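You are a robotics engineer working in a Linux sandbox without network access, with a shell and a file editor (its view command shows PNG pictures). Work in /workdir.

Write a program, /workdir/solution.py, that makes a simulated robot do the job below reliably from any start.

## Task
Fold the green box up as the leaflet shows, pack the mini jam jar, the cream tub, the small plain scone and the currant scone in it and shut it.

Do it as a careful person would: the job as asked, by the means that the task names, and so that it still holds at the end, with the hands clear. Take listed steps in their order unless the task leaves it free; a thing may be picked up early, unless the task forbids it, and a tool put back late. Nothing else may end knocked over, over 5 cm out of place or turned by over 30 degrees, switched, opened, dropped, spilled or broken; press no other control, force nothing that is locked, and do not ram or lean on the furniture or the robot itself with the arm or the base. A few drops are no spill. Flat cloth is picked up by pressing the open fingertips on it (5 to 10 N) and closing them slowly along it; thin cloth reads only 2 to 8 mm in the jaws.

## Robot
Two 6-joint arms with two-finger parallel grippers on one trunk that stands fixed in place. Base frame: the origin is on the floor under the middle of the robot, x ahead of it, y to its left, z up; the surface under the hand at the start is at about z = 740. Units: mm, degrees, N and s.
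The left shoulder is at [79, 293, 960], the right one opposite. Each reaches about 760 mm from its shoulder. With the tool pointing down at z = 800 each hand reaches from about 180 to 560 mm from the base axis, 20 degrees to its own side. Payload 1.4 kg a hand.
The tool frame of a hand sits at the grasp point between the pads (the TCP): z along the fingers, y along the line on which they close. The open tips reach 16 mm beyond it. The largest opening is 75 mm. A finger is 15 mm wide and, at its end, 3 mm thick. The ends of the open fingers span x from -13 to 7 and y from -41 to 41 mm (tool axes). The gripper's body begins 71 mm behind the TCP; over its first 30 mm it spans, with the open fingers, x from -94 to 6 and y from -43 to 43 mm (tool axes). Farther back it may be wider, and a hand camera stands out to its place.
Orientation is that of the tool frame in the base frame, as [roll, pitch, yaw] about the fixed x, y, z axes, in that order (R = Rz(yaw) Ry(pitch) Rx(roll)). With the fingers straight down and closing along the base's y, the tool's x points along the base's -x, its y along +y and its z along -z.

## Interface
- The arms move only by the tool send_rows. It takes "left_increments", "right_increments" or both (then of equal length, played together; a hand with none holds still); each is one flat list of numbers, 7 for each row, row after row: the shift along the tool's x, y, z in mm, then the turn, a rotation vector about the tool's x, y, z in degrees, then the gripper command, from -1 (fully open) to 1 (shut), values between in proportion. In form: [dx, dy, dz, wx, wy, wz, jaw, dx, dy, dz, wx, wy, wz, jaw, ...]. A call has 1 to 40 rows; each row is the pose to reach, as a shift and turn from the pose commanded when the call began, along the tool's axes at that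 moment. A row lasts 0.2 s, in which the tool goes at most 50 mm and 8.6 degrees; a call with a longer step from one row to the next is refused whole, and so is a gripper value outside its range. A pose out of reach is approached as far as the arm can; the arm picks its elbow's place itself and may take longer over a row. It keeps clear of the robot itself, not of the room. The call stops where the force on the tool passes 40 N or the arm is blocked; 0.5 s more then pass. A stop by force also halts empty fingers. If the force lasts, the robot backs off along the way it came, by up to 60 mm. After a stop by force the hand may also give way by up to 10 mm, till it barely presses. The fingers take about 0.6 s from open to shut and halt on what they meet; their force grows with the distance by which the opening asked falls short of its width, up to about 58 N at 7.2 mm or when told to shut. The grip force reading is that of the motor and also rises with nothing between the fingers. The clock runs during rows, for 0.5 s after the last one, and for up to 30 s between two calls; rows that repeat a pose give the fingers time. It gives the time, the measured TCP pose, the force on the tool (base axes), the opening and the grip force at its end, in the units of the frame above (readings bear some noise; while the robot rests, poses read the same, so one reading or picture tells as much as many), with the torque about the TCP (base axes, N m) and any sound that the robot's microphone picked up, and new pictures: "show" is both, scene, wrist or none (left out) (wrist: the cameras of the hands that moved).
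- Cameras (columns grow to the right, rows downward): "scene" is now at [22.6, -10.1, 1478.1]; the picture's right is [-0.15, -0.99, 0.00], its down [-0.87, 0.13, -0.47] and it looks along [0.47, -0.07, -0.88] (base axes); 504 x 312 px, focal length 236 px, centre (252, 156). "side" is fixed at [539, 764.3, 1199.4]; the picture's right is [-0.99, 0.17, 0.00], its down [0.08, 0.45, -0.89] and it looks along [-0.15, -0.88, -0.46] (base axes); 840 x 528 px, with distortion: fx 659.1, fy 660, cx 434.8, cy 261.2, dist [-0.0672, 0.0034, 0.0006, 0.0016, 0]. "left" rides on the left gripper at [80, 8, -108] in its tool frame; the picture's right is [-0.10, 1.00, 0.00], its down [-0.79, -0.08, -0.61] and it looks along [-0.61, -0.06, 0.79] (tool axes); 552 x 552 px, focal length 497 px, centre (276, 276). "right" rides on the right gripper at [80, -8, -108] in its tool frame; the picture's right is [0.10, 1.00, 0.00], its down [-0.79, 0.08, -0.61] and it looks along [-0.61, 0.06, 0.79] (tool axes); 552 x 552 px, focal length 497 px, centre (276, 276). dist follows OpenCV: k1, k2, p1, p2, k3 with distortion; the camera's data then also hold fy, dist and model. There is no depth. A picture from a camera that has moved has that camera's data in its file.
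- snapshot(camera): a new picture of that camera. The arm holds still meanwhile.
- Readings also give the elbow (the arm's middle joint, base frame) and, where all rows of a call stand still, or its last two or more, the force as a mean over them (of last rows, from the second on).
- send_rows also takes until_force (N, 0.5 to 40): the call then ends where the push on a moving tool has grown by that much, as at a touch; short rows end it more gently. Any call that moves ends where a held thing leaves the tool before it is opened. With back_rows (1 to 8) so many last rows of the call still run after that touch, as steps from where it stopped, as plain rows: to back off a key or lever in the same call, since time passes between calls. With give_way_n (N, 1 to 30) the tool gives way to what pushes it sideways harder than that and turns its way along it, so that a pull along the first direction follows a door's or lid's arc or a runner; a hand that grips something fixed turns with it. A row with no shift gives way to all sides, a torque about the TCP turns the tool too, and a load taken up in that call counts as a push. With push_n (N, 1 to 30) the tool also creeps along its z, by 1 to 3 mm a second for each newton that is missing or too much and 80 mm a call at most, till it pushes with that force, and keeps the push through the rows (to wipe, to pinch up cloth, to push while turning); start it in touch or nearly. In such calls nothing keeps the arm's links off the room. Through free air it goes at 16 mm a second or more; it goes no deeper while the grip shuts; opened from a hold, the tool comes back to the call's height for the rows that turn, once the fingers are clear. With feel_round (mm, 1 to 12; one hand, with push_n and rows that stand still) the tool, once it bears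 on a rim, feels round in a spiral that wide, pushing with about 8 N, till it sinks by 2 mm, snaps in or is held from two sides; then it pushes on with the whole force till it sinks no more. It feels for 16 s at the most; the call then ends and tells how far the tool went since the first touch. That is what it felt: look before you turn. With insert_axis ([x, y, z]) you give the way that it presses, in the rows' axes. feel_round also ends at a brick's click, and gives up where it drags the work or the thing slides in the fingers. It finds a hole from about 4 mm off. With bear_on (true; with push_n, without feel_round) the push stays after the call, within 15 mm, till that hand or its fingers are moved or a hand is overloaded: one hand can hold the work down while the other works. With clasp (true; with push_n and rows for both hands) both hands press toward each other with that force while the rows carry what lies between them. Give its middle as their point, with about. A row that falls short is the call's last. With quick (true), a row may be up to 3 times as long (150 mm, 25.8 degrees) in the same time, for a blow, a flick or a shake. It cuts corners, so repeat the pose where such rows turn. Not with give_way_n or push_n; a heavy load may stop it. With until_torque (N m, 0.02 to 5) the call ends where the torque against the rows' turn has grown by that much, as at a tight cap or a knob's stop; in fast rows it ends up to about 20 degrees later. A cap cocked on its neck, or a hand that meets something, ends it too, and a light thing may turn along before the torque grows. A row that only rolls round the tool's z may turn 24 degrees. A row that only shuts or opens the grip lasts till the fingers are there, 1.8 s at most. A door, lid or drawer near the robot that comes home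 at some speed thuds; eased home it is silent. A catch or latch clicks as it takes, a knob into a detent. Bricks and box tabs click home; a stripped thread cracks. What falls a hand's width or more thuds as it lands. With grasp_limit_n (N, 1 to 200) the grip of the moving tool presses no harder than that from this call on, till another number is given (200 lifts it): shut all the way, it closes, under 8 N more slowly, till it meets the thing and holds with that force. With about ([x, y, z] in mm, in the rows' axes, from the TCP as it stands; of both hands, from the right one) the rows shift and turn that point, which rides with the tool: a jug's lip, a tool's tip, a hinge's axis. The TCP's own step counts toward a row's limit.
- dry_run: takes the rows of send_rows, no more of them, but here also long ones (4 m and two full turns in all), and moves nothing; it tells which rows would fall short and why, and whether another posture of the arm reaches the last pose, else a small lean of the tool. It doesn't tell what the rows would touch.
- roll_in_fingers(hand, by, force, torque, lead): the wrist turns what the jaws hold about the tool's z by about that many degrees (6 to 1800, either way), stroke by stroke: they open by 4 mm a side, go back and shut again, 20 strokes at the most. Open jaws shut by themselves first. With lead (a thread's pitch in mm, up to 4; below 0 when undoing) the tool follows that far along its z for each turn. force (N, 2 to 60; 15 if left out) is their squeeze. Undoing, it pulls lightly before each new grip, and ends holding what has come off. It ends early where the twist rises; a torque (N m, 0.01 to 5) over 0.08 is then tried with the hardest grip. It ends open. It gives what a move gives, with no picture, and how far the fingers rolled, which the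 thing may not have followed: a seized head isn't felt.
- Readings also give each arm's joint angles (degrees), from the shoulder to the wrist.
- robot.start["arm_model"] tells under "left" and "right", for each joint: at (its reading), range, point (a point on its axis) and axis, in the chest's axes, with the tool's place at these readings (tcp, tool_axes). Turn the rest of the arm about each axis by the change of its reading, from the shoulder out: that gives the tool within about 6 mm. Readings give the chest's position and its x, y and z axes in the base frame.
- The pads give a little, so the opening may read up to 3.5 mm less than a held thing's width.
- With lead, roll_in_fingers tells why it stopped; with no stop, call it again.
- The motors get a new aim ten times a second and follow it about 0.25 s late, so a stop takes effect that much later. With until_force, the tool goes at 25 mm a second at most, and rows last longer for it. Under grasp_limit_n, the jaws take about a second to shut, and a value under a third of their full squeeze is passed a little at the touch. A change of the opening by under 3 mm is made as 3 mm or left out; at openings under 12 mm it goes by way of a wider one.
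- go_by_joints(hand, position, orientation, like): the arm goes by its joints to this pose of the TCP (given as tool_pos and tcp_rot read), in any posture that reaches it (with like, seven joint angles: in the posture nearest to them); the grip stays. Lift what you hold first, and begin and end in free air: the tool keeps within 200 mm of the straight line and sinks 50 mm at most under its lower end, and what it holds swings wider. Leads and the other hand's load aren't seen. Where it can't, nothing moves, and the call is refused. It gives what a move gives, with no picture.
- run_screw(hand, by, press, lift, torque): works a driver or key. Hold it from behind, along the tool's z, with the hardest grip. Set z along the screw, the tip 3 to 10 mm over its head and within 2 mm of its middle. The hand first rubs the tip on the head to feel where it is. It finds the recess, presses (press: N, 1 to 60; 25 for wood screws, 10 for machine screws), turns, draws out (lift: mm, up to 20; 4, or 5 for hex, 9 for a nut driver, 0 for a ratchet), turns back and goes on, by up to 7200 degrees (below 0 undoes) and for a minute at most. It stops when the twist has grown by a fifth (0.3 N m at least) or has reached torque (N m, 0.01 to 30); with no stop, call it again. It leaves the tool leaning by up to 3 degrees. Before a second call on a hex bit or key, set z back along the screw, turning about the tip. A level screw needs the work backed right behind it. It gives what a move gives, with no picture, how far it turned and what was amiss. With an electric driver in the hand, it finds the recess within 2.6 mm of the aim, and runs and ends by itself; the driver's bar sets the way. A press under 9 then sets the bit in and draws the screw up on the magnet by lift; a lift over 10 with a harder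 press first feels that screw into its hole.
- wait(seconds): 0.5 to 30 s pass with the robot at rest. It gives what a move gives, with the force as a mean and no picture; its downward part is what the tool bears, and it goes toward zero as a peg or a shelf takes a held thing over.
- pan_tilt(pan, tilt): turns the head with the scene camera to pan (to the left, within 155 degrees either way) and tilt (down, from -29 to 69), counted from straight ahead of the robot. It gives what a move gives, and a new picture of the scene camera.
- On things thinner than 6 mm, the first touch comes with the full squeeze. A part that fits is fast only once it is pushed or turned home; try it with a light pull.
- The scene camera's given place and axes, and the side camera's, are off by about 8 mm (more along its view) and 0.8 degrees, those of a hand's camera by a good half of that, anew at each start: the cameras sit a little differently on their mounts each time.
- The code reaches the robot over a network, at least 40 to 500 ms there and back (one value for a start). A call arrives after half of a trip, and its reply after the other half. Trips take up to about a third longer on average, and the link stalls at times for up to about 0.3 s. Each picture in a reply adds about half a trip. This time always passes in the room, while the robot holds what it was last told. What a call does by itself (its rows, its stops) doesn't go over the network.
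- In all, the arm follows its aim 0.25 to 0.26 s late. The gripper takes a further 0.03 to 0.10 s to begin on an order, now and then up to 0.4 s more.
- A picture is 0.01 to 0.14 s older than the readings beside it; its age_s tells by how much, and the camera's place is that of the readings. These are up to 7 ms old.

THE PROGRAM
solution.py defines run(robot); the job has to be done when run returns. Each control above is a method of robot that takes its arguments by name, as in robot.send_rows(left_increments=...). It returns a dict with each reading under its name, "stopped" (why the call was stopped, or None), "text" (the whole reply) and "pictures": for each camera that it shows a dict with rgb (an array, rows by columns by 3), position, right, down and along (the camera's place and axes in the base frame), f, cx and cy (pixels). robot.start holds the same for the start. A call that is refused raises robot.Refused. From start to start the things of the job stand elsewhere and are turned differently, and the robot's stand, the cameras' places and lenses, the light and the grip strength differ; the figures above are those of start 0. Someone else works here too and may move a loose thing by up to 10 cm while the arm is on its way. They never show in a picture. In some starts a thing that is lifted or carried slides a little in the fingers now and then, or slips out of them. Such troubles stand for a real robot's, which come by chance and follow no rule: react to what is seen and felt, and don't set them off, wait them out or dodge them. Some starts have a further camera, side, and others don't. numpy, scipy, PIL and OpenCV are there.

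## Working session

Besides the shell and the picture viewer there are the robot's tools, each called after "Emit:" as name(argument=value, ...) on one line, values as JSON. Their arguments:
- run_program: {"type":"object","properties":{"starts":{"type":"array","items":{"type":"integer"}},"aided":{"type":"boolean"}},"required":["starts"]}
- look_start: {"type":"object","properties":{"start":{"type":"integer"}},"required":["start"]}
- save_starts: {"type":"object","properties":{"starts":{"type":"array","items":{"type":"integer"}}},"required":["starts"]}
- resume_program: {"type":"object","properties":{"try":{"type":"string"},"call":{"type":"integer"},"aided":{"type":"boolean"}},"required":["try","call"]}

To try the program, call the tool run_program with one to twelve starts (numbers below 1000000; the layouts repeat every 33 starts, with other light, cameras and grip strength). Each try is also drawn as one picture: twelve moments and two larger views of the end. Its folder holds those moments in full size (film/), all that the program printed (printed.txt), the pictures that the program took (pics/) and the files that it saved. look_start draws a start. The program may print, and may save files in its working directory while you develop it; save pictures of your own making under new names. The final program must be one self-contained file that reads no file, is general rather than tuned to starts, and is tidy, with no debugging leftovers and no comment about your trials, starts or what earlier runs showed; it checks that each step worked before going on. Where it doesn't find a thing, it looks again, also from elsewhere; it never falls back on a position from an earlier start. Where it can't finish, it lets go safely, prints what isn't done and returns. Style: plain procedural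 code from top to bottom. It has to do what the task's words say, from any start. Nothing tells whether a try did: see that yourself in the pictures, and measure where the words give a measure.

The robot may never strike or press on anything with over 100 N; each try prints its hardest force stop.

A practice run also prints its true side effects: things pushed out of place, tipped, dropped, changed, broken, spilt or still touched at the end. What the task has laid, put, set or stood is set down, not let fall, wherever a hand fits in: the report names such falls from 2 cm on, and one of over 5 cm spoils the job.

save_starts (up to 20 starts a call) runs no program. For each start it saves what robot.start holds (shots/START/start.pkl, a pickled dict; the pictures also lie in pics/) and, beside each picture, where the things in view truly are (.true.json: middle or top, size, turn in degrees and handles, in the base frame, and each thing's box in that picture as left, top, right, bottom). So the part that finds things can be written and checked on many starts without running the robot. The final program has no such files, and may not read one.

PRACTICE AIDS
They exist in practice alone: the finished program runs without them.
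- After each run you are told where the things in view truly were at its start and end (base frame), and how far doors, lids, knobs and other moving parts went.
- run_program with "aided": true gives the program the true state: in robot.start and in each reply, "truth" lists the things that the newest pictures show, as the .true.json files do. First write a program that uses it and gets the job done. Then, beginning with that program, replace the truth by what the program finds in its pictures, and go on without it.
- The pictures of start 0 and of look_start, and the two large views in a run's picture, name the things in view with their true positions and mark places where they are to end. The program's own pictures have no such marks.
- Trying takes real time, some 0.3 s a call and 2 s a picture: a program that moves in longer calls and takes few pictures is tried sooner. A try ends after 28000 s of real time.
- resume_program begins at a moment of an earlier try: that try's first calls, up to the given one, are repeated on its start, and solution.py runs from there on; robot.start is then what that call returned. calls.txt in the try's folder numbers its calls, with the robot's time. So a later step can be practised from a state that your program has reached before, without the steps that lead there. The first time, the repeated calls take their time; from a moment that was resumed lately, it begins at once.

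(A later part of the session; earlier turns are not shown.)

```bash
cd /workdir; cat src/a_base.py src/b_model.py
```

```text
"""Fold the flat mailer box, pack the four cream-tea things in it and shut it.

Lengths are in mm and angles in degrees. The work is done in the table frame: x to the robot's
right, y ahead of it, z up from the table top. The box frame has its origin in the middle of the
box's floor, x toward its right side wall and y toward its lid.
"""
from types import SimpleNamespace

import cv2
import numpy as np
from scipy import ndimage
from scipy.spatial.transform import Rotation

HANDS = ("left", "right")
SIDE = {"left": -1, "right": 1}
OTHER = {"left": "right", "right": "left"}
TABLE_AXES = np.array([[0.0, -1, 0], [1, 0, 0], [0, 0, 1]])
TABLE_ORIGIN = np.array([0.0, 0, 740])
X, Y, Z = np.eye(3)

S = SimpleNamespace()


class Failed(Exception):
    """A step could not be done."""


def turn(vector):
    """Rotation matrix of a rotation vector."""
    return cv2.Rodrigues(np.radians(np.array(vector, float)))[0]


def turn_vector(matrix):
    return Rotation.from_matrix(matrix).as_rotvec(degrees=True)


def turned(point, angle):
    """A point of the plane, turned about the origin."""
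    return np.asarray(point, float) @ turn(Z * angle)[:2, :2].T


def sin(angle):
    return np.sin(np.radians(angle))


def cos(angle):
    return np.cos(np.radians(angle))


def wrap(angle):
    return (angle + 180) % 360 - 180


# ---------------------------------------------------------------- the blank

CARD = 3.0
WALL_Y, WALL_HIGH, LID_Y, TUCK_Y = 61.5, 65.8, 127.3, 247.5
EAR_X, SIDE_X, TOP_X, INNER_X, EDGE_X, WING_X = 99.6, 103.3, 169.3, 176.0, 237.9, 91.3


def mirrored(outline, x=-1, y=1):
    return [(x * a, y * b) for a, b in reversed(outline)]


def whole(half, x=-1, y=1):
    return half + mirrored(half, x, y)


def make_panels():
    """Name -> parent, a point and the axis of its crease, and its outline on the flat blank."""
    ear = [(EAR_X, 64.2), (151, 64.2), (155.4, 68), (155.4, 110), (128, 123.3), (EAR_X, 125)]
    wing = [(WING_X, 129.5), (105, 133), (117, 140.3), (132, 156), (147.4, 181), (147.4, 221),
            (WING_X, 240)]
    tuck = [(87, TUCK_Y), (87, 288), (84, 297.5), (77, 304.5), (67, 307.8)]
    front = [(0, -117), (7, -119), (10.5, -127), (EAR_X, -127), (EAR_X, -WALL_Y)]
    panels = {
        "floor": (None, (0, WALL_Y), -X, whole([(SIDE_X, -WALL_Y), (SIDE_X, WALL_Y)])),
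        "front": ("floor", (0, -WALL_Y), -X, front + mirrored(front[1:])),
        "back": ("floor", (0, WALL_Y), X, whole([(EAR_X, WALL_Y), (EAR_X, LID_Y)])),
        "lid": ("back", (0, LID_Y), X, whole([(WING_X, LID_Y), (WING_X, TUCK_Y)])),
        "tuck": ("lid", (0, TUCK_Y), X, whole(tuck)),
    }
    for hand, s in SIDE.items():
        for name, parent, x, outline in (
                ("outer", "floor", SIDE_X, whole([(SIDE_X, -62.5), (TOP_X, -62.5)], 1, -1)),
                ("top", hand + " outer", TOP_X, whole([(TOP_X, -59), (INNER_X, -58.7)], 1, -1)),
                ("inner", hand + " top", INNER_X, whole([(INNER_X, -58.7), (EDGE_X, -55.8)], 1, -1)),
                ("front ear", "front", EAR_X, mirrored(ear, 1, -1)),
                ("back ear", "back", EAR_X, ear),
                ("wing", "lid", WING_X, wing)):
            panels[f"{hand} {name}"] = (parent, (s * x, 0), -s * Y,
                                        outline if s > 0 else mirrored(outline))
    return panels


PANELS = make_panels()
NAMES = list(PANELS)
SLOTS = [[(x, y), (x, y + 25.5), (x + 5.5, y + 25.5), (x + 5.5, y)]
         for x in (-98.5, 93) for y in (-45, 19.5)]


def make_blank_map():
    """Picture of the flat blank, 2 pixels a mm, that holds each panel's number plus one."""
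    image = np.zeros((1300, 1300), np.uint8)
    shapes = [(k + 1, PANELS[name][3]) for k, name in enumerate(NAMES)] + [(0, s) for s in SLOTS]
    for value, outline in shapes:
        cv2.fillPoly(image, [np.int32((np.array(outline) + 325) * 16)], value, shift=3)
    return image


BLANK_MAP = make_blank_map()


def panel_at(points):
    """Number of the panel at each point of the flat blank, -1 where there is none."""
    cell = np.clip(np.round((points[..., :2] + 325) * 2), 0, 1299).astype(int)
    return BLANK_MAP[cell[..., 1], cell[..., 0]].astype(int) - 1


def make_edges():
    """Points along all panels' edges: panel, place, outward normal, and whether the edge is cut."""
    shapes = [(k, PANELS[name][3]) for k, name in enumerate(NAMES)] + [(0, s) for s in SLOTS]
    rows = []
    for k, outline in shapes:
        corners = np.array(outline, float)
        for a, b in zip(corners, np.roll(corners, -1, 0)):
            length = np.linalg.norm(b - a)
            count = int(length / 4.5)
            normal = np.array([b[1] - a[1], a[0] - b[0]]) / length
            rows += [(k, *(a + (b - a) * (i + 0.5) / count), 0, *normal, 0) for i in range(count)]
    rows = np.array(rows)
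    rows = rows[(abs(rows[:, 1]) < EDGE_X - 0.5) | (abs(abs(rows[:, 2]) - 32) > 12)]
    cut = panel_at(rows[:, 1:4] + rows[:, 4:7]) < 0
    return rows[:, 0].astype(int), rows[:, 1:4], rows[:, 4:7], cut


EDGE_PANEL, EDGE_POINT, EDGE_NORMAL, EDGE_CUT = make_edges()

# The estimate is one vector: each arm's errors, the head camera's, the box's place, its creases.
# The floor's "crease" is its tilt against the table: the blank can rock back on its lid.
ARM = {"left": 0, "right": 32}
HEAD = slice(64, 70)
BOX = slice(70, 73)
CREASE = {name: 73 + k for k, name in enumerate(NAMES)}
SIZE = 73 + len(NAMES)


def panel_frames(x):
    """Rotation and shift that take each panel's middle plane from the flat blank to the table."""
    frames = {None: (turn(Z * x[BOX][2]), np.array([*x[BOX][:2], CARD / 2]))}
    for name in NAMES:
        parent, point, axis, _ = PANELS[name]
        point = np.array([*point, 0.0])
        rotation, shift = frames[parent]
        fold = turn(axis * x[CREASE[name]])
        frames[name] = (rotation @ fold, shift + rotation @ (point - fold @ point))
    return np.array([frames[name][0] for name in NAMES]), np.array([frames[name][1] for name in NAMES])


def carries(name, child):
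    """Whether folding the crease of one panel moves the other."""
    return child is not None and (name == child or carries(name, PANELS[child][0]))


CARRIED = {name: np.array([carries(name, child) for child in NAMES]) for name in CREASE}


def crease(name):
    return S.x[CREASE[name]]


def expect(index, value=None, spread=0.0, afresh=False):
    """Tell the estimate that some of its entries may have changed."""
    index = np.atleast_1d(np.arange(SIZE)[index])
    if afresh:
        S.cov[index] = 0
        S.cov[:, index] = 0
    if value is not None:
        S.x[index] = value
    S.cov[index, index] += np.square(spread)


def expect_crease(name, angle, spread):
    expect(CREASE[name], angle, spread, afresh=True)


# ---------------------------------------------------------------- the arms

JOINTS = [0, 1, 3, 4, 5, 6]
STIFFNESS = np.array([80, 80, 80, 10, 10, 10]) * 1000.0
FRICTION_LAG = np.array([0.27, 0.7, 0.57, 0.42, 0.47, 0.42])
SERVO_BIAS = np.array([0, 0, -0.2, 0.05, 0, 0])
BACKLASH = np.array([0.17, 0.05, 0.03, 0.07, 0.04, 0.06])
# Spread of an arm's errors: joint zeros, the six links, the stand's tilt, the camera's mount.
ARM_SPREAD = np.r_[0.8, 0.8, 0.8, 2.2, 1.8, 3, [6] * 3, [2] * 15, 0.4, 0.4, 3.5, 2, 5, [0.3] * 3]
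FINGERS_DOWN = np.array([[0.0, -1, 0], [-1, 0, 0], [0, 0, -1]])


def read_pose(hand):
    place = TABLE_AXES @ (np.array(S.reply[hand + "_tool_pos"]) - TABLE_ORIGIN)
    axes = Rotation.from_euler("xyz", S.reply[hand + "_tcp_rot"], degrees=True).as_matrix()
    return place, TABLE_AXES @ axes


def make_arm(hand):
    model = S.reply["arm_model"][hand]
    chest = np.array(S.reply["chest position"]) - TABLE_ORIGIN
    axes = np.array(model["axis"])[JOINTS] @ TABLE_AXES.T
    points = (np.r_[np.array(model["point"])[JOINTS], [model["tcp"]]] + chest) @ TABLE_AXES.T
    return SimpleNamespace(
        zero=np.array(model["at"])[JOINTS], limits=np.array(model["range"])[JOINTS],
        axes=axes / np.linalg.norm(axes, axis=1)[:, None], links=np.diff(points, axis=0, prepend=0),
        tool=Rotation.from_matrix(TABLE_AXES @ np.array(model["tool_axes"]).T).as_matrix(),
        way=np.zeros(6), mount=None, mounted=False)


def chain(hand, joints, errors=np.zeros(32)):
    """The tool's place and axes at these joint angles, and each joint's point, axis and frame."""
    arm = S.arm[hand]
    frame, place = turn([*errors[24:26], 0]), arm.links[0] + errors[6:9]
    points, axes, frames = [], [], []
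    for i in range(6):
        points.append(place)
        axes.append(frame @ arm.axes[i])
        frame = frame @ turn(arm.axes[i] * (joints[i] + errors[i] - arm.zero[i]))
        frames.append(frame)
        place = place + frame @ (arm.links[i + 1] + (errors[9 + 3 * i:12 + 3 * i] if i < 5 else 0))
    return place, frame @ arm.tool, np.array(points), np.array(axes), frames


def arm_errors(hand, x=None):
    return (S.x if x is None else x)[ARM[hand]:ARM[hand] + 32]


def joint_margin(hand, joints):
    limits = S.arm[hand].limits
    return min((joints - limits[:, 0]).min(), (limits[:, 1] - joints).min())


def solve_joints(hand, place, axes, joints, errors=np.zeros(32)):
    """Joint angles for a tool pose, and how far the nearest one is from its limit."""
    for _ in range(40):
        got_place, got_axes, points, joint_axes, _ = chain(hand, joints, errors)
        miss = np.r_[place - got_place, 3.5 * turn_vector(axes @ got_axes.T)]
        if abs(miss).max() < 0.1:
            return joints, joint_margin(hand, joints)
        slope = np.r_[np.radians(np.cross(joint_axes, got_place - points)).T, 3.5 * joint_axes.T]
        step = np.linalg.solve(slope.T @ slope + 0.005 * np.eye(6), slope.T @ miss)
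        joints = joints + step * min(1, 20 / abs(step).max())
    return joints, -99.0


def read_joints(hand):
    rough = np.array(S.reply[hand + "_joint angles"])[JOINTS]
    return solve_joints(hand, *read_pose(hand), rough)[0]


def link_angles(hand):
    return read_joints(hand) - BACKLASH * S.arm[hand].way


def true_pose(hand):
    return chain(hand, link_angles(hand), arm_errors(hand))[:2]
```

```bash
cd /workdir; cat src/c_move.py
```

```text
# ---------------------------------------------------------------- moving

def pose(x, y, z, yaw=0, lean=(0, 0), gap=0, finger=0, push=(0, 0, 0)):
    """A hand's pose. At yaw 0 its camera is toward the robot and its jaws close along x; lean tips
    its body toward x and y. The place is that of the middle between the fingertips, or with finger
    1 or -1 that of the inner edge of the fingertip that is on the right or left at yaw 0.
    push is the force in N with which that point is to bear on what it meets there."""
    return np.array([x, y, z, yaw, *lean, gap, finger, *push], float)


def pose_of(point, axes, gap=0, finger=0, push=(0, 0, 0)):
    """The pose with the tool's axes as given."""
    up = -axes[:, 2]
    lean = up[:2] * np.degrees(np.arccos(min(up[2], 1))) / max(np.linalg.norm(up[:2]), 1e-9)
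    level = turn([lean[1], -lean[0], 0]) @ axes
    return pose(*point, np.degrees(np.arctan2(level[0, 0], -level[1, 0])), lean, gap, finger, push)


def changed(p, shift=(0, 0, 0), z=None, gap=None, push=(0, 0, 0)):
    p = p.copy()
    p[:3] += shift
    p[8:] = push
    p[2], p[6] = p[2] if z is None else z, p[6] if gap is None else gap
    return p


def on_box(p):
    """A pose given in the box frame, in the table frame."""
    x, y, yaw = S.x[BOX]
    return np.r_[turned(p[:2], yaw) + (x, y), p[2], p[3] + yaw, turned(p[4:6], yaw), p[6:8],
                 turned(p[8:10], yaw), p[10]]


def to_box(point):
    return np.r_[turned(point[:2] - S.x[BOX][:2], -S.x[BOX][2]), point[2:3]]


def tip_offset(p):
    return np.array([2, -p[7] * p[6] / 2, 16])


def tool_pose(p):
    axes = turn([-p[5], p[4], 0]) @ turn(Z * p[3]) @ FINGERS_DOWN
    return p[:3] - axes @ tip_offset(p), axes


def tip(hand):
    """Where the point of the hand that its last pose named has truly got to."""
    place, axes = true_pose(hand)
    return place + axes @ tip_offset(S.arm[hand].goal)


def joints_for(hand, p, near=None):
    if near is None:
        out = p[:2] - S.arm[hand].links[0][:2]
        heading = -SIDE[hand] * np.degrees(np.arctan2(out[0], out[1]))
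        near = np.array([heading, 30, 90, 60, 90, 0.0])
        near[5] = heading - SIDE[hand] * p[3]
    return solve_joints(hand, *tool_pose(p), near, arm_errors(hand))


def reaches(hand, *poses, margin=4):
    return all(joints_for(hand, p)[1] > margin for p in poses)


def call(name, **arguments):
    reply = getattr(S.robot, name)(**arguments)
    S.calls += 1  #DEV
    note_truth(reply)  #DEV
    if "left_tool_pos" in reply:
        S.reply = reply
    return reply


def jump(hand, p):
    """Go by the joints through free air. This also fixes the pose that later rows start from."""
    arm = S.arm[hand]
    joints, margin = joints_for(hand, p)
    if margin < 1:
        raise Failed(f"the {hand} hand does not reach {p[:3].round()}")
    place, axes = chain(hand, joints)[:2]
    angles = Rotation.from_matrix(TABLE_AXES.T @ axes).as_euler("xyz", degrees=True)
    call("go_by_joints", hand=hand, position=(TABLE_AXES.T @ place + TABLE_ORIGIN).tolist(),
         orientation=angles.tolist(), like=np.insert(joints, 2, 0).tolist())
    arm.way = np.sign(joints - arm.joints)
    arm.command, arm.joints, arm.goal = (place, axes), joints, changed(p, gap=arm.goal[6])


def plan_rows(hand, poses, step, spin):
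    """Rows along straight lines through the poses, led so as to make up for the joints' friction."""
    arm = S.arm[hand]
    here, joints, way, rows = arm.goal, arm.joints, arm.way, []
    for there in poses:
        (a, a_axes), (b, b_axes) = tool_pose(here), tool_pose(there)
        swing = np.linalg.norm(turn_vector(b_axes @ a_axes.T))
        length = np.linalg.norm(b - a) + 2.5 * np.linalg.norm(there[8:] - here[8:])
        count = int(max(length / step, max(swing, abs(there[3] - here[3])) / spin)) + 1
        for k in range(1, count + 1):
            p = here + (there - here) * k / count
            solved, margin = joints_for(hand, p, joints)
            points, axes = chain(hand, solved, arm_errors(hand))[2:4]
            solved = solved + np.degrees(np.cross(axes, p[:3] - points) @ p[8:] / STIFFNESS)
            if min(margin, joint_margin(hand, solved)) < 1.5:
                raise Failed(f"the {hand} hand does not reach {p[:3].round()}")
            way, joints = np.clip(way + (solved - joints) / 0.1, -1, 1), solved
            command = chain(hand, joints + SERVO_BIAS + (FRICTION_LAG + BACKLASH) * way)[:2]
            last = rows[-1][0] if rows else arm.command
            shift, swing = command[0] - last[0], turn_vector(command[1] @ last[1].T)
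            parts = int(max(np.linalg.norm(shift) / 49, np.linalg.norm(swing) / 8.5)) + 1
            rows += [((last[0] + shift * i / parts, turn(swing * i / parts) @ last[1]), p, joints, way)
                     for i in range(1, parts + 1)]
        here = there
    return rows


def move_both(paths, step=30, spin=6, **options):
    """Play a path for each named hand. Returns False where the robot ended the call early."""
    plans = {hand: plan_rows(hand, poses, step, spin) for hand, poses in paths.items()}
    total = max(map(len, plans.values()))
    for first in range(0, total, 40):
        arguments, last = {}, min(first + 40, total)
        for hand, rows in plans.items():
            arm, numbers = S.arm[hand], []
            place, axes = arm.command
            for k in range(first, last):
                arm.command, arm.goal, arm.joints, arm.way = rows[min(k, len(rows) - 1)]
                numbers += [*(arm.command[0] - place) @ axes, *turn_vector(axes.T @ arm.command[1]),
                            np.clip(1 - arm.goal[6] / 37.5, -1, 1)]
            arguments[hand + "_increments"] = [float(n) for n in numbers]
        reply = call("send_rows", **arguments, **options)
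        if reply["stopped"] or "short" in reply["text"]:
            log("STOP", reply["stopped"], [l for l in reply["text"].split("\n") if "short" in l])  #DEV
            for hand in plans:
                take_stock(hand)
            return False
    note_move(plans)  #DEV
    return True


def move(hand, *poses, **options):
    return move_both({hand: poses}, **options)


def give(hand, way):
    """How many mm the point of the hand yields along a direction for each newton."""
    points, axes = chain(hand, S.arm[hand].joints)[2:4]
    return np.sum((np.cross(axes, here(hand)[:3] - points) @ way) ** 2 / STIFFNESS)


def sweep(hand, pose_at, start, end, rise=0.06, most=16, stride=13):
    """Push a panel round from one angle to another. The arm is soft, so it is told both the place
    and the push, which grows by the rise for each degree and by what the hand still lags.
    Returns the angle reached and the push."""
    angle, force = start, 0.0
    for _ in range(int((end - start) / stride) + 6):
        goal = min(angle + stride, end)
        p, way = pose_at(goal), (pose_at(goal + 0.5) - pose_at(goal - 0.5))[:3]
        pace = np.linalg.norm(way)
        way, force = way / pace, min(force + rise * (goal - angle), most)
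        if not move(hand, changed(p, push=p[8:] + way * force), step=14):
            break
        lag = (p[:3] - tip(hand)) @ way
        log("sweep", round(goal), "lag", round(lag, 1), "force", round(force, 1), to_box(tip(hand)))  #DEV
        angle, force = goal - lag / pace, np.clip(force + lag / give(hand, way), 0, most)
        if angle > end - 3:
            break
    return angle, force


def take_stock(hand):
    """Take the pose that the arm reads for the one it was last told."""
    arm = S.arm[hand]
    place, axes = true_pose(hand)
    arm.goal = pose_of(place + axes @ tip_offset(arm.goal), axes, *arm.goal[6:8])
    arm.command, arm.joints = read_pose(hand), read_joints(hand)


def here(hand):
    return S.arm[hand].goal.copy()


def set_up(robot):
    S.robot, S.reply = robot, robot.start
    S.calls = 0  #DEV
    S.x = np.zeros(SIZE)
    S.cov = np.diag(np.r_[ARM_SPREAD, ARM_SPREAD, [8] * 3, [0.8] * 3, np.zeros(SIZE - 70)] ** 2)
    S.arm = {hand: make_arm(hand) for hand in HANDS}
    S.things = {}
    for hand, arm in S.arm.items():
        arm.goal = pose(0, 0, 0, gap=75)
        take_stock(hand)
        place, axes = read_pose(hand)
        eye, view = given_camera(S.reply["pictures"][hand])
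        arm.mount = ((eye - place) @ axes, axes.T @ view)
```

```bash
cd /workdir; cat src/d_see.py; cat exp/lib.py; cat exp/e5.py exp/e6.py
```

```text
# ---------------------------------------------------------------- seeing the box

def given_camera(picture):
    view = Rotation.from_matrix(np.array([picture[k] for k in ("right", "down", "along")]).T)
    return TABLE_AXES @ (np.array(picture["position"]) - TABLE_ORIGIN), TABLE_AXES @ view.as_matrix()


def project(shot, points):
    local = (points - shot.eye) @ shot.view
    return local[..., :2] / np.maximum(local[..., 2:], 1) * shot.f + shot.centre


def rays(shot, pixels):
    flat = (np.asarray(pixels, float) - shot.centre) / shot.f
    return np.concatenate([flat, np.ones_like(flat[..., :1])], -1) @ shot.view.T


def sample(image, pixels, outside=0.0):
    return ndimage.map_coordinates(image, [pixels[..., 1] - 0.5, pixels[..., 0] - 0.5], np.float32,
                                   order=1, cval=outside)


def aim_camera(shot):
    """Set a picture's camera by the estimate, and how its place and turn depend on the estimate."""
    slope = np.zeros((6, SIZE))
    if shot.camera == "scene":
        shot.eye, shot.view = shot.given[0] + S.x[HEAD][:3], turn(S.x[HEAD][3:]) @ shot.given[1]
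        slope[:, HEAD] = np.eye(6)
    else:
        errors, (offset, view) = arm_errors(shot.camera), S.arm[shot.camera].mount
        place, axes, points, joint_axes, frames = chain(shot.camera, shot.joints, errors)
        shot.eye, shot.view = place + axes @ (offset + errors[26:29]), axes @ turn(errors[29:]) @ view
        turns = np.r_[joint_axes, [X, Y]]
        shifts = np.radians(np.cross(turns, shot.eye - np.r_[points, points[:1], points[:1]]))
        own = slope[:, ARM[shot.camera]:ARM[shot.camera] + 32]
        own[:, [0, 1, 2, 3, 4, 5, 24, 25]] = np.c_[shifts, turns].T
        own[:3, 6:24] = np.hstack([np.eye(3), *frames[:5]])
        own[:3, 26:29] = own[3:, 29:] = axes
    shot.slope = slope


def body_spheres(hand, joints, gap):
    """The gripper, its camera, the wrist and the forearm as rows of centre and radius."""
    place, axes, points, _, _ = chain(hand, joints, arm_errors(hand))
    rods = [((-43, 0, -95), (-43, 0, -175), 31), ((-10, 0, -112), (70, 0, -112), 10),
            ((87, 0, -112), (87, 0, -112), 24)]
    for s in (-1, 1):
        y = s * gap / 2
        rods += [((2, y + s * 2, 11), (0, y + s * 5, -12), 6),
                 ((-4, y + s * 9, -26), (-4, y + s * 12, -50), 12),
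                 ((-12, y + s * 4, -2), (-42, y + s * 8, -33), 7),
                 ((-28, y + s * 11, -45), (-84, y + s * 11, -58), 12),
                 ((-10, s * 22, -72), (-80, s * 22, -72), 20)]
    rods = [(place + axes @ a, place + axes @ b, r) for a, b, r in rods]
    wrist = place + axes @ (-43, 0, -168)
    housing = wrist + (points[4] - wrist) * 72 / np.linalg.norm(points[4] - wrist)
    rods += [(wrist, housing, 32), (housing, points[3], 34), (points[3], points[2], 36),
             (points[2], points[1], 36)]
    return np.array([(*c, r) for a, b, r in rods
                     for c in np.linspace(a, b, int(np.linalg.norm(b - a) / r) + 2)])


def cover(shot, mask, spheres):
    depths = (spheres[:, :3] - shot.eye) @ shot.view[:, 2]
    for centre, radius, depth in zip(project(shot, spheres[:, :3]), spheres[:, 3], depths):
        if depth > radius and abs(centre).max() < 3000:
            stretch = np.sqrt(1 + np.sum(((centre - shot.centre) / shot.f) ** 2))
            cv2.circle(mask, np.int32(centre).tolist(), int(radius * shot.f / depth * stretch), 1, -1)


def robot_mask(shot):
    """Where the robot's own parts hide the table in a picture."""
    mask = np.zeros(shot.rgb.shape[:2], np.uint8)
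    for hand in HANDS:
        gap = S.reply[hand + "_finger_gap"]
        if hand != shot.camera:
            cover(shot, mask, body_spheres(hand, link_angles(hand), gap) + (0, 0, 0, 6))
            continue
        place, axes = true_pose(hand)
        parts = [[(8, y, z) for y in (-47, 47) for z in (-64, -80)] + [(-94, -47, -64), (-94, 47, -64)]]
        for s in (-1, 1):
            parts.append([(x, s * (gap / 2 + y), z) for x, thick, z in
                          ((8, 3, 16), (-5, 3, 16), (8, 25, -50), (8, 25, -66), (-94, 25, -50))
                          for y in (0, thick)])
        for part in parts:
            hull = cv2.convexHull(np.int32(project(shot, place + np.array(part) @ axes.T)))
            cv2.fillConvexPoly(mask, hull, 1)
            cv2.polylines(mask, [hull], True, 1, 14 if S.arm[hand].mounted else 50)
    return mask


def take(camera, picture=None):
    """A new picture with its camera, its greenness and what hides parts of it."""
    picture = picture or call("snapshot", camera=camera)["pictures"][camera]
    shot = SimpleNamespace(camera=camera, rgb=np.asarray(picture["rgb"]), f=picture["f"],
                           centre=np.array([picture["cx"], picture["cy"]]), given=given_camera(picture),
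                           joints=None if camera == "scene" else link_angles(camera))
    aim_camera(shot)
    smooth = cv2.GaussianBlur(shot.rgb.astype(np.float32), (0, 0), 0.7) + 4
    red, green, blue = smooth.transpose(2, 0, 1)
    shot.smooth = smooth
    shot.green = np.log(green / np.maximum(red, 0.9 * blue))
    shot.contrast = (green - red) / cv2.GaussianBlur(green, (0, 0), 8)
    shot.hidden = robot_mask(shot)
    return shot


def cast(eye, directions, frames):
    """How many lengths of each direction it is from the eye to each panel's nearer face."""
    rotations, shifts = frames
    starts = np.einsum("ki,kij->kj", eye - shifts, rotations)[:, None]
    ways = directions @ rotations
    reach = (np.sign(starts[..., 2]) * CARD / 2 - starts[..., 2]) / (ways[..., 2] + 1e-9)
    hit = panel_at(starts + ways * reach[..., None]) == np.arange(len(NAMES))[:, None]
    return np.where(hit & (reach > 0), reach, np.inf)


def visible_edges(shot, frames):
    """The edge points that should show as a border of green: panels, points, pixels, normals."""
    rotations, shifts = frames[0][EDGE_PANEL], frames[1][EDGE_PANEL]
    middle = np.einsum("nij,nj->ni", rotations, EDGE_POINT) + shifts
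    outward = np.einsum("nij,nj->ni", rotations, EDGE_NORMAL)
    face = rotations[:, :, 2] * np.sign(np.sum((shot.eye - middle) * rotations[:, :, 2], 1))[:, None]
    points = middle + face * CARD / 2
    pixels = project(shot, points)
    along = project(shot, points + np.cross(face, outward)) - pixels
    normals = along[:, ::-1] * (1, -1) / (np.linalg.norm(along, axis=1)[:, None] + 1e-9)
    spread = np.sum((project(shot, points + outward) - pixels) * normals, 1)
    normals *= np.sign(spread)[:, None]
    cut_width = np.sum((project(shot, points - face * CARD) - pixels) * normals, 1)
    depth = (points - shot.eye) @ shot.view[:, 2]
    keep = (depth > 30) & (abs(spread) * depth > 0.15 * shot.f) & (sample(shot.hidden, pixels, 1) == 0)
    keep = np.flatnonzero(keep)
    open_view = cast(shot.eye, rays(shot, pixels[keep]), frames).min(0) > depth[keep] - 5
    beyond = cast(shot.eye, rays(shot, pixels[keep] + 1.5 * normals[keep]), frames).min(0)
    keep = keep[open_view & (np.isinf(beyond) | (EDGE_CUT[keep] & (cut_width[keep] > 2.5)))]
    return EDGE_PANEL[keep], points[keep], pixels[keep], normals[keep]


def edge_slopes(shot, x, frames, panels, points, pixels, normals):
    """How far each edge point moves along its normal with the camera, the box and each crease."""
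    depth = (points - shot.eye) @ shot.view[:, 2]
    pull = np.c_[normals, -np.sum(normals * (pixels - shot.centre), 1) / shot.f]
    pull = (pull * (shot.f / depth)[:, None]) @ shot.view.T
    columns = [-pull, -np.radians(np.cross(points - shot.eye, pull)), pull[:, :2],
               np.radians(np.cross(points - (*x[BOX][:2], 0), pull))[:, 2:]]
    for k, name in enumerate(NAMES):
        _, point, axis, _ = PANELS[name]
        arm = points - (frames[0][k] @ (*point, 0) + frames[1][k])
        columns.append(np.radians(np.cross(arm, pull) @ (frames[0][k] @ axis)) * CARRIED[name][panels])
    return np.column_stack(columns)


def find_borders(shot, pixels, normals, ranges):
    """How far along its normal from each pixel green ends; nan where it does not within range."""
    steps = np.arange(-int(ranges.max()) - 5, int(ranges.max()) + 6)
    line = pixels[:, None] + normals[:, None] * steps[:, None]
    green, contrast = sample(shot.green, line, np.nan), sample(shot.contrast, line, np.nan)
    inside = 2 if shot.camera == "scene" else 3
    fits = (green[:, 5 - inside:-5 - inside] > 0.13) & (np.minimum(green[:, 7:-3], green[:, 9:-1]) < 0.11)
    fits &= (sample(shot.hidden, line, 1)[:, 5:-5] == 0) & (abs(steps[5:-5]) <= ranges[:, None])
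    drop = np.nan_to_num(contrast[:, 4:-6] - contrast[:, 6:-4])
    best = (drop * fits * (1 - 0.4 * abs(steps[5:-5]) / ranges[:, None])).argmax(1)
    best, rows = np.clip(best, 1, drop.shape[1] - 2), np.arange(len(pixels))
    before, peak, after = (drop[rows, best + k] for k in (-1, 0, 1))
    fine = np.clip((before - after) / np.minimum(2 * (before - 2 * peak + after), -1e-6), -0.5, 0.5)
    return np.where(fits[rows, best] & (peak > 0.04), steps[5:-5][best] + fine, np.nan)


def fit_box(shot, least=0.55):
    """Correct the whole estimate by the box's edges in a picture. Returns for each panel how many
    of its edge points were met and how many should show, or None where the picture does not fit."""
    link = np.r_[shot.slope, np.eye(SIZE)[BOX.start:]]
    jitter = np.zeros(len(link))
    jitter[:6] = [0.2] * 3 + [0.03] * 3 if shot.camera == "scene" else [0.6] * 3 + [0.15] * 3
    prior = link @ S.cov @ link.T + np.diag(jitter ** 2)
    eye, view, change, unit = shot.eye, shot.view, np.zeros(len(link)), np.eye(len(link))
    for share in (2.5, 2, 1.5, 1, 0.7, 0.45, 0.3, 0.15, 0.07, 0, 0):
        x = np.r_[S.x[:BOX.start], S.x[BOX.start:] + change[6:]]
        shot.eye, shot.view = eye + change[:3], turn(change[3:6]) @ view
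        frames = panel_frames(x)
        panels, points, pixels, normals = visible_edges(shot, frames)
        if len(panels) < 15:
            break
        slopes = edge_slopes(shot, x, frames, panels, points, pixels, normals)
        ranges = np.minimum(share * np.sqrt(np.sum(slopes @ prior * slopes, 1)), 40 * share) + 4
        offsets = find_borders(shot, pixels, normals, ranges)
        found = np.isfinite(offsets)
        slopes, ranges, target = slopes[found], ranges[found], offsets[found] + slopes[found] @ change
        for _ in range(4):
            miss = target - slopes @ change
            weights = 1 / (1 + (4 * miss / ranges) ** 2) / (ranges / 2.5) ** 2
            information = slopes.T @ (slopes * weights[:, None])
            pull = np.linalg.solve(unit + information @ prior, slopes.T @ (weights * target))
            change = prior @ pull
    met = abs(offsets) < 2.5 if len(panels) >= 15 else np.zeros(0, bool)
    show_fit(shot, pixels, met, change, prior)  #DEV
    if met.sum() < max(15, least * len(met)):
        aim_camera(shot)
        return None
    gain = S.cov @ link.T
    S.x = S.x + gain @ pull
    S.cov = S.cov - gain @ np.linalg.solve(unit + information @ prior, information) @ gain.T
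    S.cov = (S.cov + S.cov.T) / 2
    return {name: (met[panels == k].sum(), (panels == k).sum()) for k, name in enumerate(NAMES)}


def fit_fingertips(shot):
    """Find where a hand's camera sits from its open fingertips, seen against the green card."""
    hand, half = shot.camera, S.reply[shot.camera + "_finger_gap"] / 2 + 1.2
    offset, view = S.arm[hand].mount
    corners = np.array([(7.5, -half, 16), (7.5, half, 16)])

    def seen(errors):
        local = (corners - offset - errors[:3]) @ turn(errors[3:]) @ view
        return local[:, :2] / local[:, 2:] * shot.f + shot.centre

    index = np.arange(26, 32) + ARM[hand]
    found = []
    for column, row in seen(S.x[index]).astype(int):
        window = shot.green[row - 50:row + 60, column - 45:column + 45]
        level = (np.percentile(window, 80) + np.percentile(window[-20:], 15)) / 2
        labels = ndimage.label(ndimage.binary_opening(window < level, np.ones((3, 3))))[0]
        finger = labels == np.bincount(labels[-1], minlength=2)[1:].argmax() + 1
        rows, columns = np.nonzero(finger)
        if len(rows) < 200 or rows.min() < 5 or finger[rows.min() + 8].sum() > 22:
            return False
        found.append((column - 44.5 + columns[rows < rows.min() + 4].mean(), row - 50 + rows.min()))
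    for _ in range(2):
        slope = np.array([(seen(S.x[index] + e) - seen(S.x[index])).ravel() for e in np.eye(6)]).T
        gain = S.cov[:, index] @ slope.T
        gain = gain @ np.linalg.inv(slope @ gain[index] + 1.5 * np.eye(4))
        S.x = S.x + gain @ (found - seen(S.x[index])).ravel()
        S.cov = S.cov - gain @ slope @ S.cov[index]
    log("fingertips", hand, np.ravel(found), (found - seen(S.x[index])).ravel(), S.x[index])  #DEV
    S.arm[hand].mounted = True
    return True


def hold(hand, p, force=15):
    move(hand, on_box(changed(p, z=70)), on_box(changed(p, z=12)))
    move(hand, on_box(changed(p, z=3)), on_box(changed(p, z=3, push=(0,0,-force))), step=8)
def arc_y(p, y0, a):
    "turn the place of pose p about the crease along x at y0"
    q = p.copy(); r, h = p[1] - y0, p[2] - 1.5
    q[1], q[2] = y0 + r * cos(a) - h * sin(a), 1.5 + r * sin(a) + h * cos(a); return q
def arc_x(p, x0, a):
    s = np.sign(x0); q = p.copy(); r, h = s * (p[0] - x0), p[2] - 1.5
    q[0], q[2] = x0 + s * (r * cos(a) - h * sin(a)), 1.5 + r * sin(a) + h * cos(a); return q
def let_go(hand, z=60):
    p = here(hand); move(hand, changed(p), changed(p, z=z), step=15)
def arc(p, name, a, tilt=0):
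    "pose p (box frame, flat blank) swung about a crease of the floor; the push swings along"
    _, point, axis, _ = PANELS[name]; c = np.array([*point, 1.5]); R = turn(axis * a); q = p.copy()
    q[:3] = c + R @ (p[:3] - c); q[8:] = R @ p[8:]; q[4:6] += tilt * np.cross(axis, Z)[:2]; return q
def flat_to_box(point, name, **angles):
    x = np.zeros(SIZE)
    for k, v in angles.items(): x[CREASE[k.replace('_', ' ')]] = v
    R, t = panel_frames(x); k = NAMES.index(name); return R[k] @ (np.array(point) - (0, 0, 1.5)) + t[k], R[k]
def drag(hand, goal, at=(0,0), N=6):
    start=S.x[BOX].copy(); yaw=SIDE[hand]*40-wrap(start[2]-goal[2])/2; p=pose(*at,3,yaw,turned((0,-15),yaw),gap=70)
    move(hand,on_box(changed(p,z=70)),on_box(changed(p,z=10)))
    move(hand,on_box(changed(p,push=(0,0,-N))),step=8); state(hand,'pressed')
    a=on_box(p); S.x[BOX]=goal; b=on_box(p); way=(b-a)[:3]/np.linalg.norm((b-a)[:3])*.5*N
    move(hand,changed(a,push=way-N*Z),changed(b,push=way-N*Z),changed(b,push=-N*Z),step=12,spin=3); state(hand,'dragged')
    move(hand,changed(b),changed(b,z=90),step=15)
    expect(BOX,None,[8,8,3]); fit_box(take(hand)); estimate(); truth()
def lift_ear(hand,name,N=6,alpha=13,top=42,tilt=-.7):
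    s=SIDE[hand]; d=1 if 'back' in name else -1
    p=pose(s*157.4,d*89,1,0,(s*alpha,0))
    move(hand,on_box(changed(p,(s*8,0,60))),on_box(changed(p,(s*6,0,12))))
    move(hand,on_box(changed(p,(s*4,0,0),push=(0,0,-2))),on_box(changed(p,push=(-s*N,0,-3))),step=5); state(hand,'preload')
    move(hand,*[on_box(arc(changed(p,push=(-s*N,0,min(a/14,1)*.8)),name,a,tilt)) for a in np.linspace(0,top,7)],step=10,spin=5); state(hand,'lifted'); peek('',hand)
    move(hand,changed(here(hand)),changed(here(hand),(s*15,0,20)),changed(here(hand),(s*40,0,30)),step=15); peek('released',hand)
def wedge(hand,name,top=35,ly=0):
    s=SIDE[hand]; d=1 if 'back' in name else -1
    p=pose(s*92,d*106,3,0,(s*50,ly))
    move(hand,on_box(changed(p,(s*85,0,50))),on_box(changed(p,(s*65,0,8))))
    move(hand,on_box(changed(p,(s*40,0,0))),on_box(changed(p,(s*15,0,0))),on_box(changed(p,(0,0,2),push=(-s*1,0,0))),step=8); state(hand,'under'); peek('',hand)
    move(hand,*[on_box(changed(arc(changed(p,z=-2),name,a),push=(-s*1.5,-d*3.3*sin(a),3.3*cos(a)*min(a/14,1)))) for a in np.linspace(7,top,5)],step=8); state(hand,'wedged'); peek('',hand); peek()
    move(hand,changed(here(hand),(s*30,0,0)),changed(here(hand),(s*80,0,0))); peek('released',hand)
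def on_panel(x,name,point,heading,flip,gap=0,push=(0,0,0),finger=0,off=0,tilt=0):
    "fingertips at a point of the flat blank, tool body toward heading in the panel's plane; flip 1: camera to the left of heading seen from the inner face"
    R,t=panel_frames(x); k=NAMES.index(name); z=-np.array([cos(heading),sin(heading),0]); xx=flip*np.array([-sin(heading),cos(heading),0])
    A=turn(-flip*xx*tilt)@np.c_[xx,np.cross(z,xx),z]
    return pose_of(R[k]@np.array([*point,off])+t[k],R[k]@A,gap,finger,push)
def mom(h,tag=''): log(tag,'M',TABLE_AXES@S.reply[h+'_moment']*1000,'grip',S.reply[h+'_grasp_force'])
def with_creases(**angles):
    x=S.x.copy()
    for k,v in angles.items(): x[CREASE[k.replace('_',' ')]]=v
    return x
def at(x,name,point,off=0):
    R,t=panel_frames(x); k=NAMES.index(name); return R[k]@np.array([*point,off])+t[k],R[k]
def touch(x,name,point,off,yaw,lean,force=0,gap=0,finger=0):
    place,R=at(x,name,point,off); b=x[BOX][2]
    return pose(*place,yaw+b,turned(lean,b),gap,finger,R[:,2]*force)
def front_grip(hand,angle,gap=0,F=0):
    s=SIDE[hand]; return on_panel(with_creases(front=angle,floor=0),'front',(s*58,-100),-90+s*18,s,gap,(0,0,-F))
def grip_front(hand):
    s=SIDE[hand]; a=crease('front'); p=on_panel(S.x,'front',(s*58,-100),-90+s*18,s,40)
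    move(hand,changed(p,(s*10,-10,60)),p,step=20); move(hand,*[changed(p,gap=0)]*4); state(hand,'grip')
    move(hand,front_grip(hand,88,0,6),step=10); S.x[CREASE['floor']]=0; S.x[CREASE['front']]=88; state(hand,'down')
def ungrip(hand,up=(0,0,60),gap=40):
    p=changed(here(hand),gap=gap); move(hand,p,p,p,changed(p,up),step=20)
def front_ear(hand,a0):
    s=SIDE[hand]; n=hand+' front ear'
    P=lambda a,F=0,r=42: touch(with_creases(**{n:a}),n,(s*(99.6+r),-103),-5,s*np.interp(a,(0,170),(-20,15)),(s*12,-8),F)
    move(hand,changed(P(a0-25),z=120),P(a0-25),step=25)
    move(hand,*[P(a,np.clip((a-a0)/70,0,2.5)) for a in np.arange(a0-20,170,15)],P(172,2.5),P(172,2.5),step=14); state(hand,'flat'); peek('',hand)
    move(hand,P(150,1),P(120,0),P(90),changed(P(85),z=110),step=20); peek('rel',hand)
def back_ear(hand):
    s=SIDE[hand]; n=hand+' back ear'; w=crease('back')
    P=lambda a,F=0: touch(with_creases(**{n:a}),n,(s*(99.6+np.interp(a,(0,50),(47,42))),100),np.interp(a,(0,40),(-8,-3)),s*np.interp(a,(0,170),(0,20)),(s*np.interp(a,(0,60,120),(50,38,18)),-10),F)
    a=P(0); a[2]=max(a[2],3)
    move(hand,changed(a,(s*30,0,100)),changed(a,(s*25,0,10)),changed(a,(s*15,0,0)),a,step=20); state(hand,'under'); peek('',hand)
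    move(hand,*[P(a,a/70) for a in np.arange(15,170,15)],P(172,3),P(172,3),step=14); state(hand,'flat'); peek('',hand)
    move(hand,P(150,1),P(120,0),P(90),changed(P(85),(s*10,0,60)),step=20); peek('rel',hand)
def ear_grip(hand,th,lean,gap=0,F=0,v=40,u=28,dz=0):
    return on_box(pose(SIDE[hand]*99.6,61.5+v*cos(th)-u*sin(th),1.5+v*sin(th)+u*cos(th)+dz,0,(0,lean),gap,push=(0,0,-F)))
def side_pose(hand,x,z,lam,gap=0,y=-5,pitch=25,push=(0,0)):
    "outer fingertip at x (outward) and z; tool rolled outward by lam; push (inward, up)"
    s=SIDE[hand]; A=turn(Y*s*lam)@turn(X*pitch)@FINGERS_DOWN
    return on_box(pose_of((s*x,y,z),A,gap,s,(-s*push[0],0,push[1])))
def run(robot):
    restore(robot,'/workdir/runs/045_start2/b.pkl'); cheat(); h='right'
    def stroke(a,b,l0,after=None):
        P=lambda th,gap=0,F=0: ear_grip(h,th,l0-(th-a),gap,F)
        move(h,changed(P(a,36),(0,-15,60)),P(a,36),step=20); move(h,*[P(a)]*4); state(h,'grasp')
        if after: after()
        move(h,*[P(t,0,4) for t in np.linspace(a,b,5)[1:]],step=10,spin=5); state(h,b); peek('',h)
        return P
    P=stroke(15,70,3); move(h,P(36,0,2),step=10); ungrip(h,(0,-15,50)); cheat()
    def free(): ungrip('left',(-20,0,70)); move('left',changed(here('left'),(-90,0,0)))
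    P=stroke(34,88,2,free); cheat(); save('a')
    move(h,changed(P(88),(0,0,36)),step=10); peek('lifted')
    g='left'
    move(g,side_pose(g,250,90,50,y=20,pitch=10),side_pose(g,250,8,50,y=20,pitch=10),side_pose(g,222,4,50,y=20,pitch=10),step=20); state(g,'under'); peek()
    move(h,P(88,0,10),step=10); peek('down'); save('b')
    move(g,side_pose(g,185,14,55,y=10,pitch=15,push=(1,0)),side_pose(g,150,25,55,push=(1.5,0)),step=12); state(g,'slid'); peek()
    move(g,*[side_pose(g,103.3+46*cos(a)+5*sin(a),1.5+46*sin(a)-5*cos(a),55,push=(a/30*sin(a),a/30*cos(a))) for a in (45,60,75,90)],step=12); state(g,'raised'); peek(); save('c')
    for lam,gap,x in ((55,25,112),(55,75,105),(40,66,105),(25,55,105),(10,45,105),(0,32,105),(0,16,105)):
        move(g,side_pose(g,x,44,lam,gap,push=(4,0)),step=12,spin=4); state(g,(lam,gap)); peek('',g)
    move(g,*[side_pose(g,105,44,0,0,push=(3,0))]*3); state(g,'pinch'); peek(); save('d')
    ungrip(g,(0,-20,60),30); peek('rel'); save('e')
def probe(hand,a,b,n=40):
    arm=S.arm[hand]; place,axes=arm.command; g=here(hand); nums=[]; ps=[g+(a-g)*k/4 for k in range(1,5)]+[a+(b-a)*k/35 for k in range(1,36)]
    j=arm.joints; js=[]
    for p in ps:
        j,m=joints_for(hand,p,j); js.append((j,m)); c=chain(hand,j)[:2]
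        nums+=[*(c[0]-place)@axes,*turn_vector(axes.T@c[1]),1]
    t=call('dry_run',**{hand+'_increments':[float(v) for v in nums]})['text']
    import re
    rows=[(int(r),w) for r,w in re.findall(r'row (\d+): ([^;)]*)',t)]
    if not rows: log('free',t[:200]); return
    r,w=rows[0]; log(r,w,ps[r-1][:6],js[r-1][1]); OUT.append((hand,w,js[r-1][0],js[r-2][0]))
OUT=[]
def run(robot):
    restore(robot,'/workdir/runs/017_start2/a.pkl')
    jump('left',pose(-100,380,120,-45))
    for yaw,lean,z,x in ((-90,(0,0),10,-50),(-90,(0,0),60,-50),(-90,(0,0),120,-50),(-90,(0,0),170,-50),(0,(0,0),10,-50),(0,(0,0),60,-50),(0,(0,0),-40,-50),(-90,(0,-50),10,0),(-90,(0,-50),100,0),(-90,(-48,-25),10,0),(-90,(-22,-50),10,0),(-90,(0,-30),10,0),(-90,(0,-70),30,0),(0,(-50,0),10,-150)):
        probe('left',pose(x,400,z,yaw,lean),pose(x,120,z,yaw,lean))
    pickle.dump(OUT,open('out.pkl','wb'))
```

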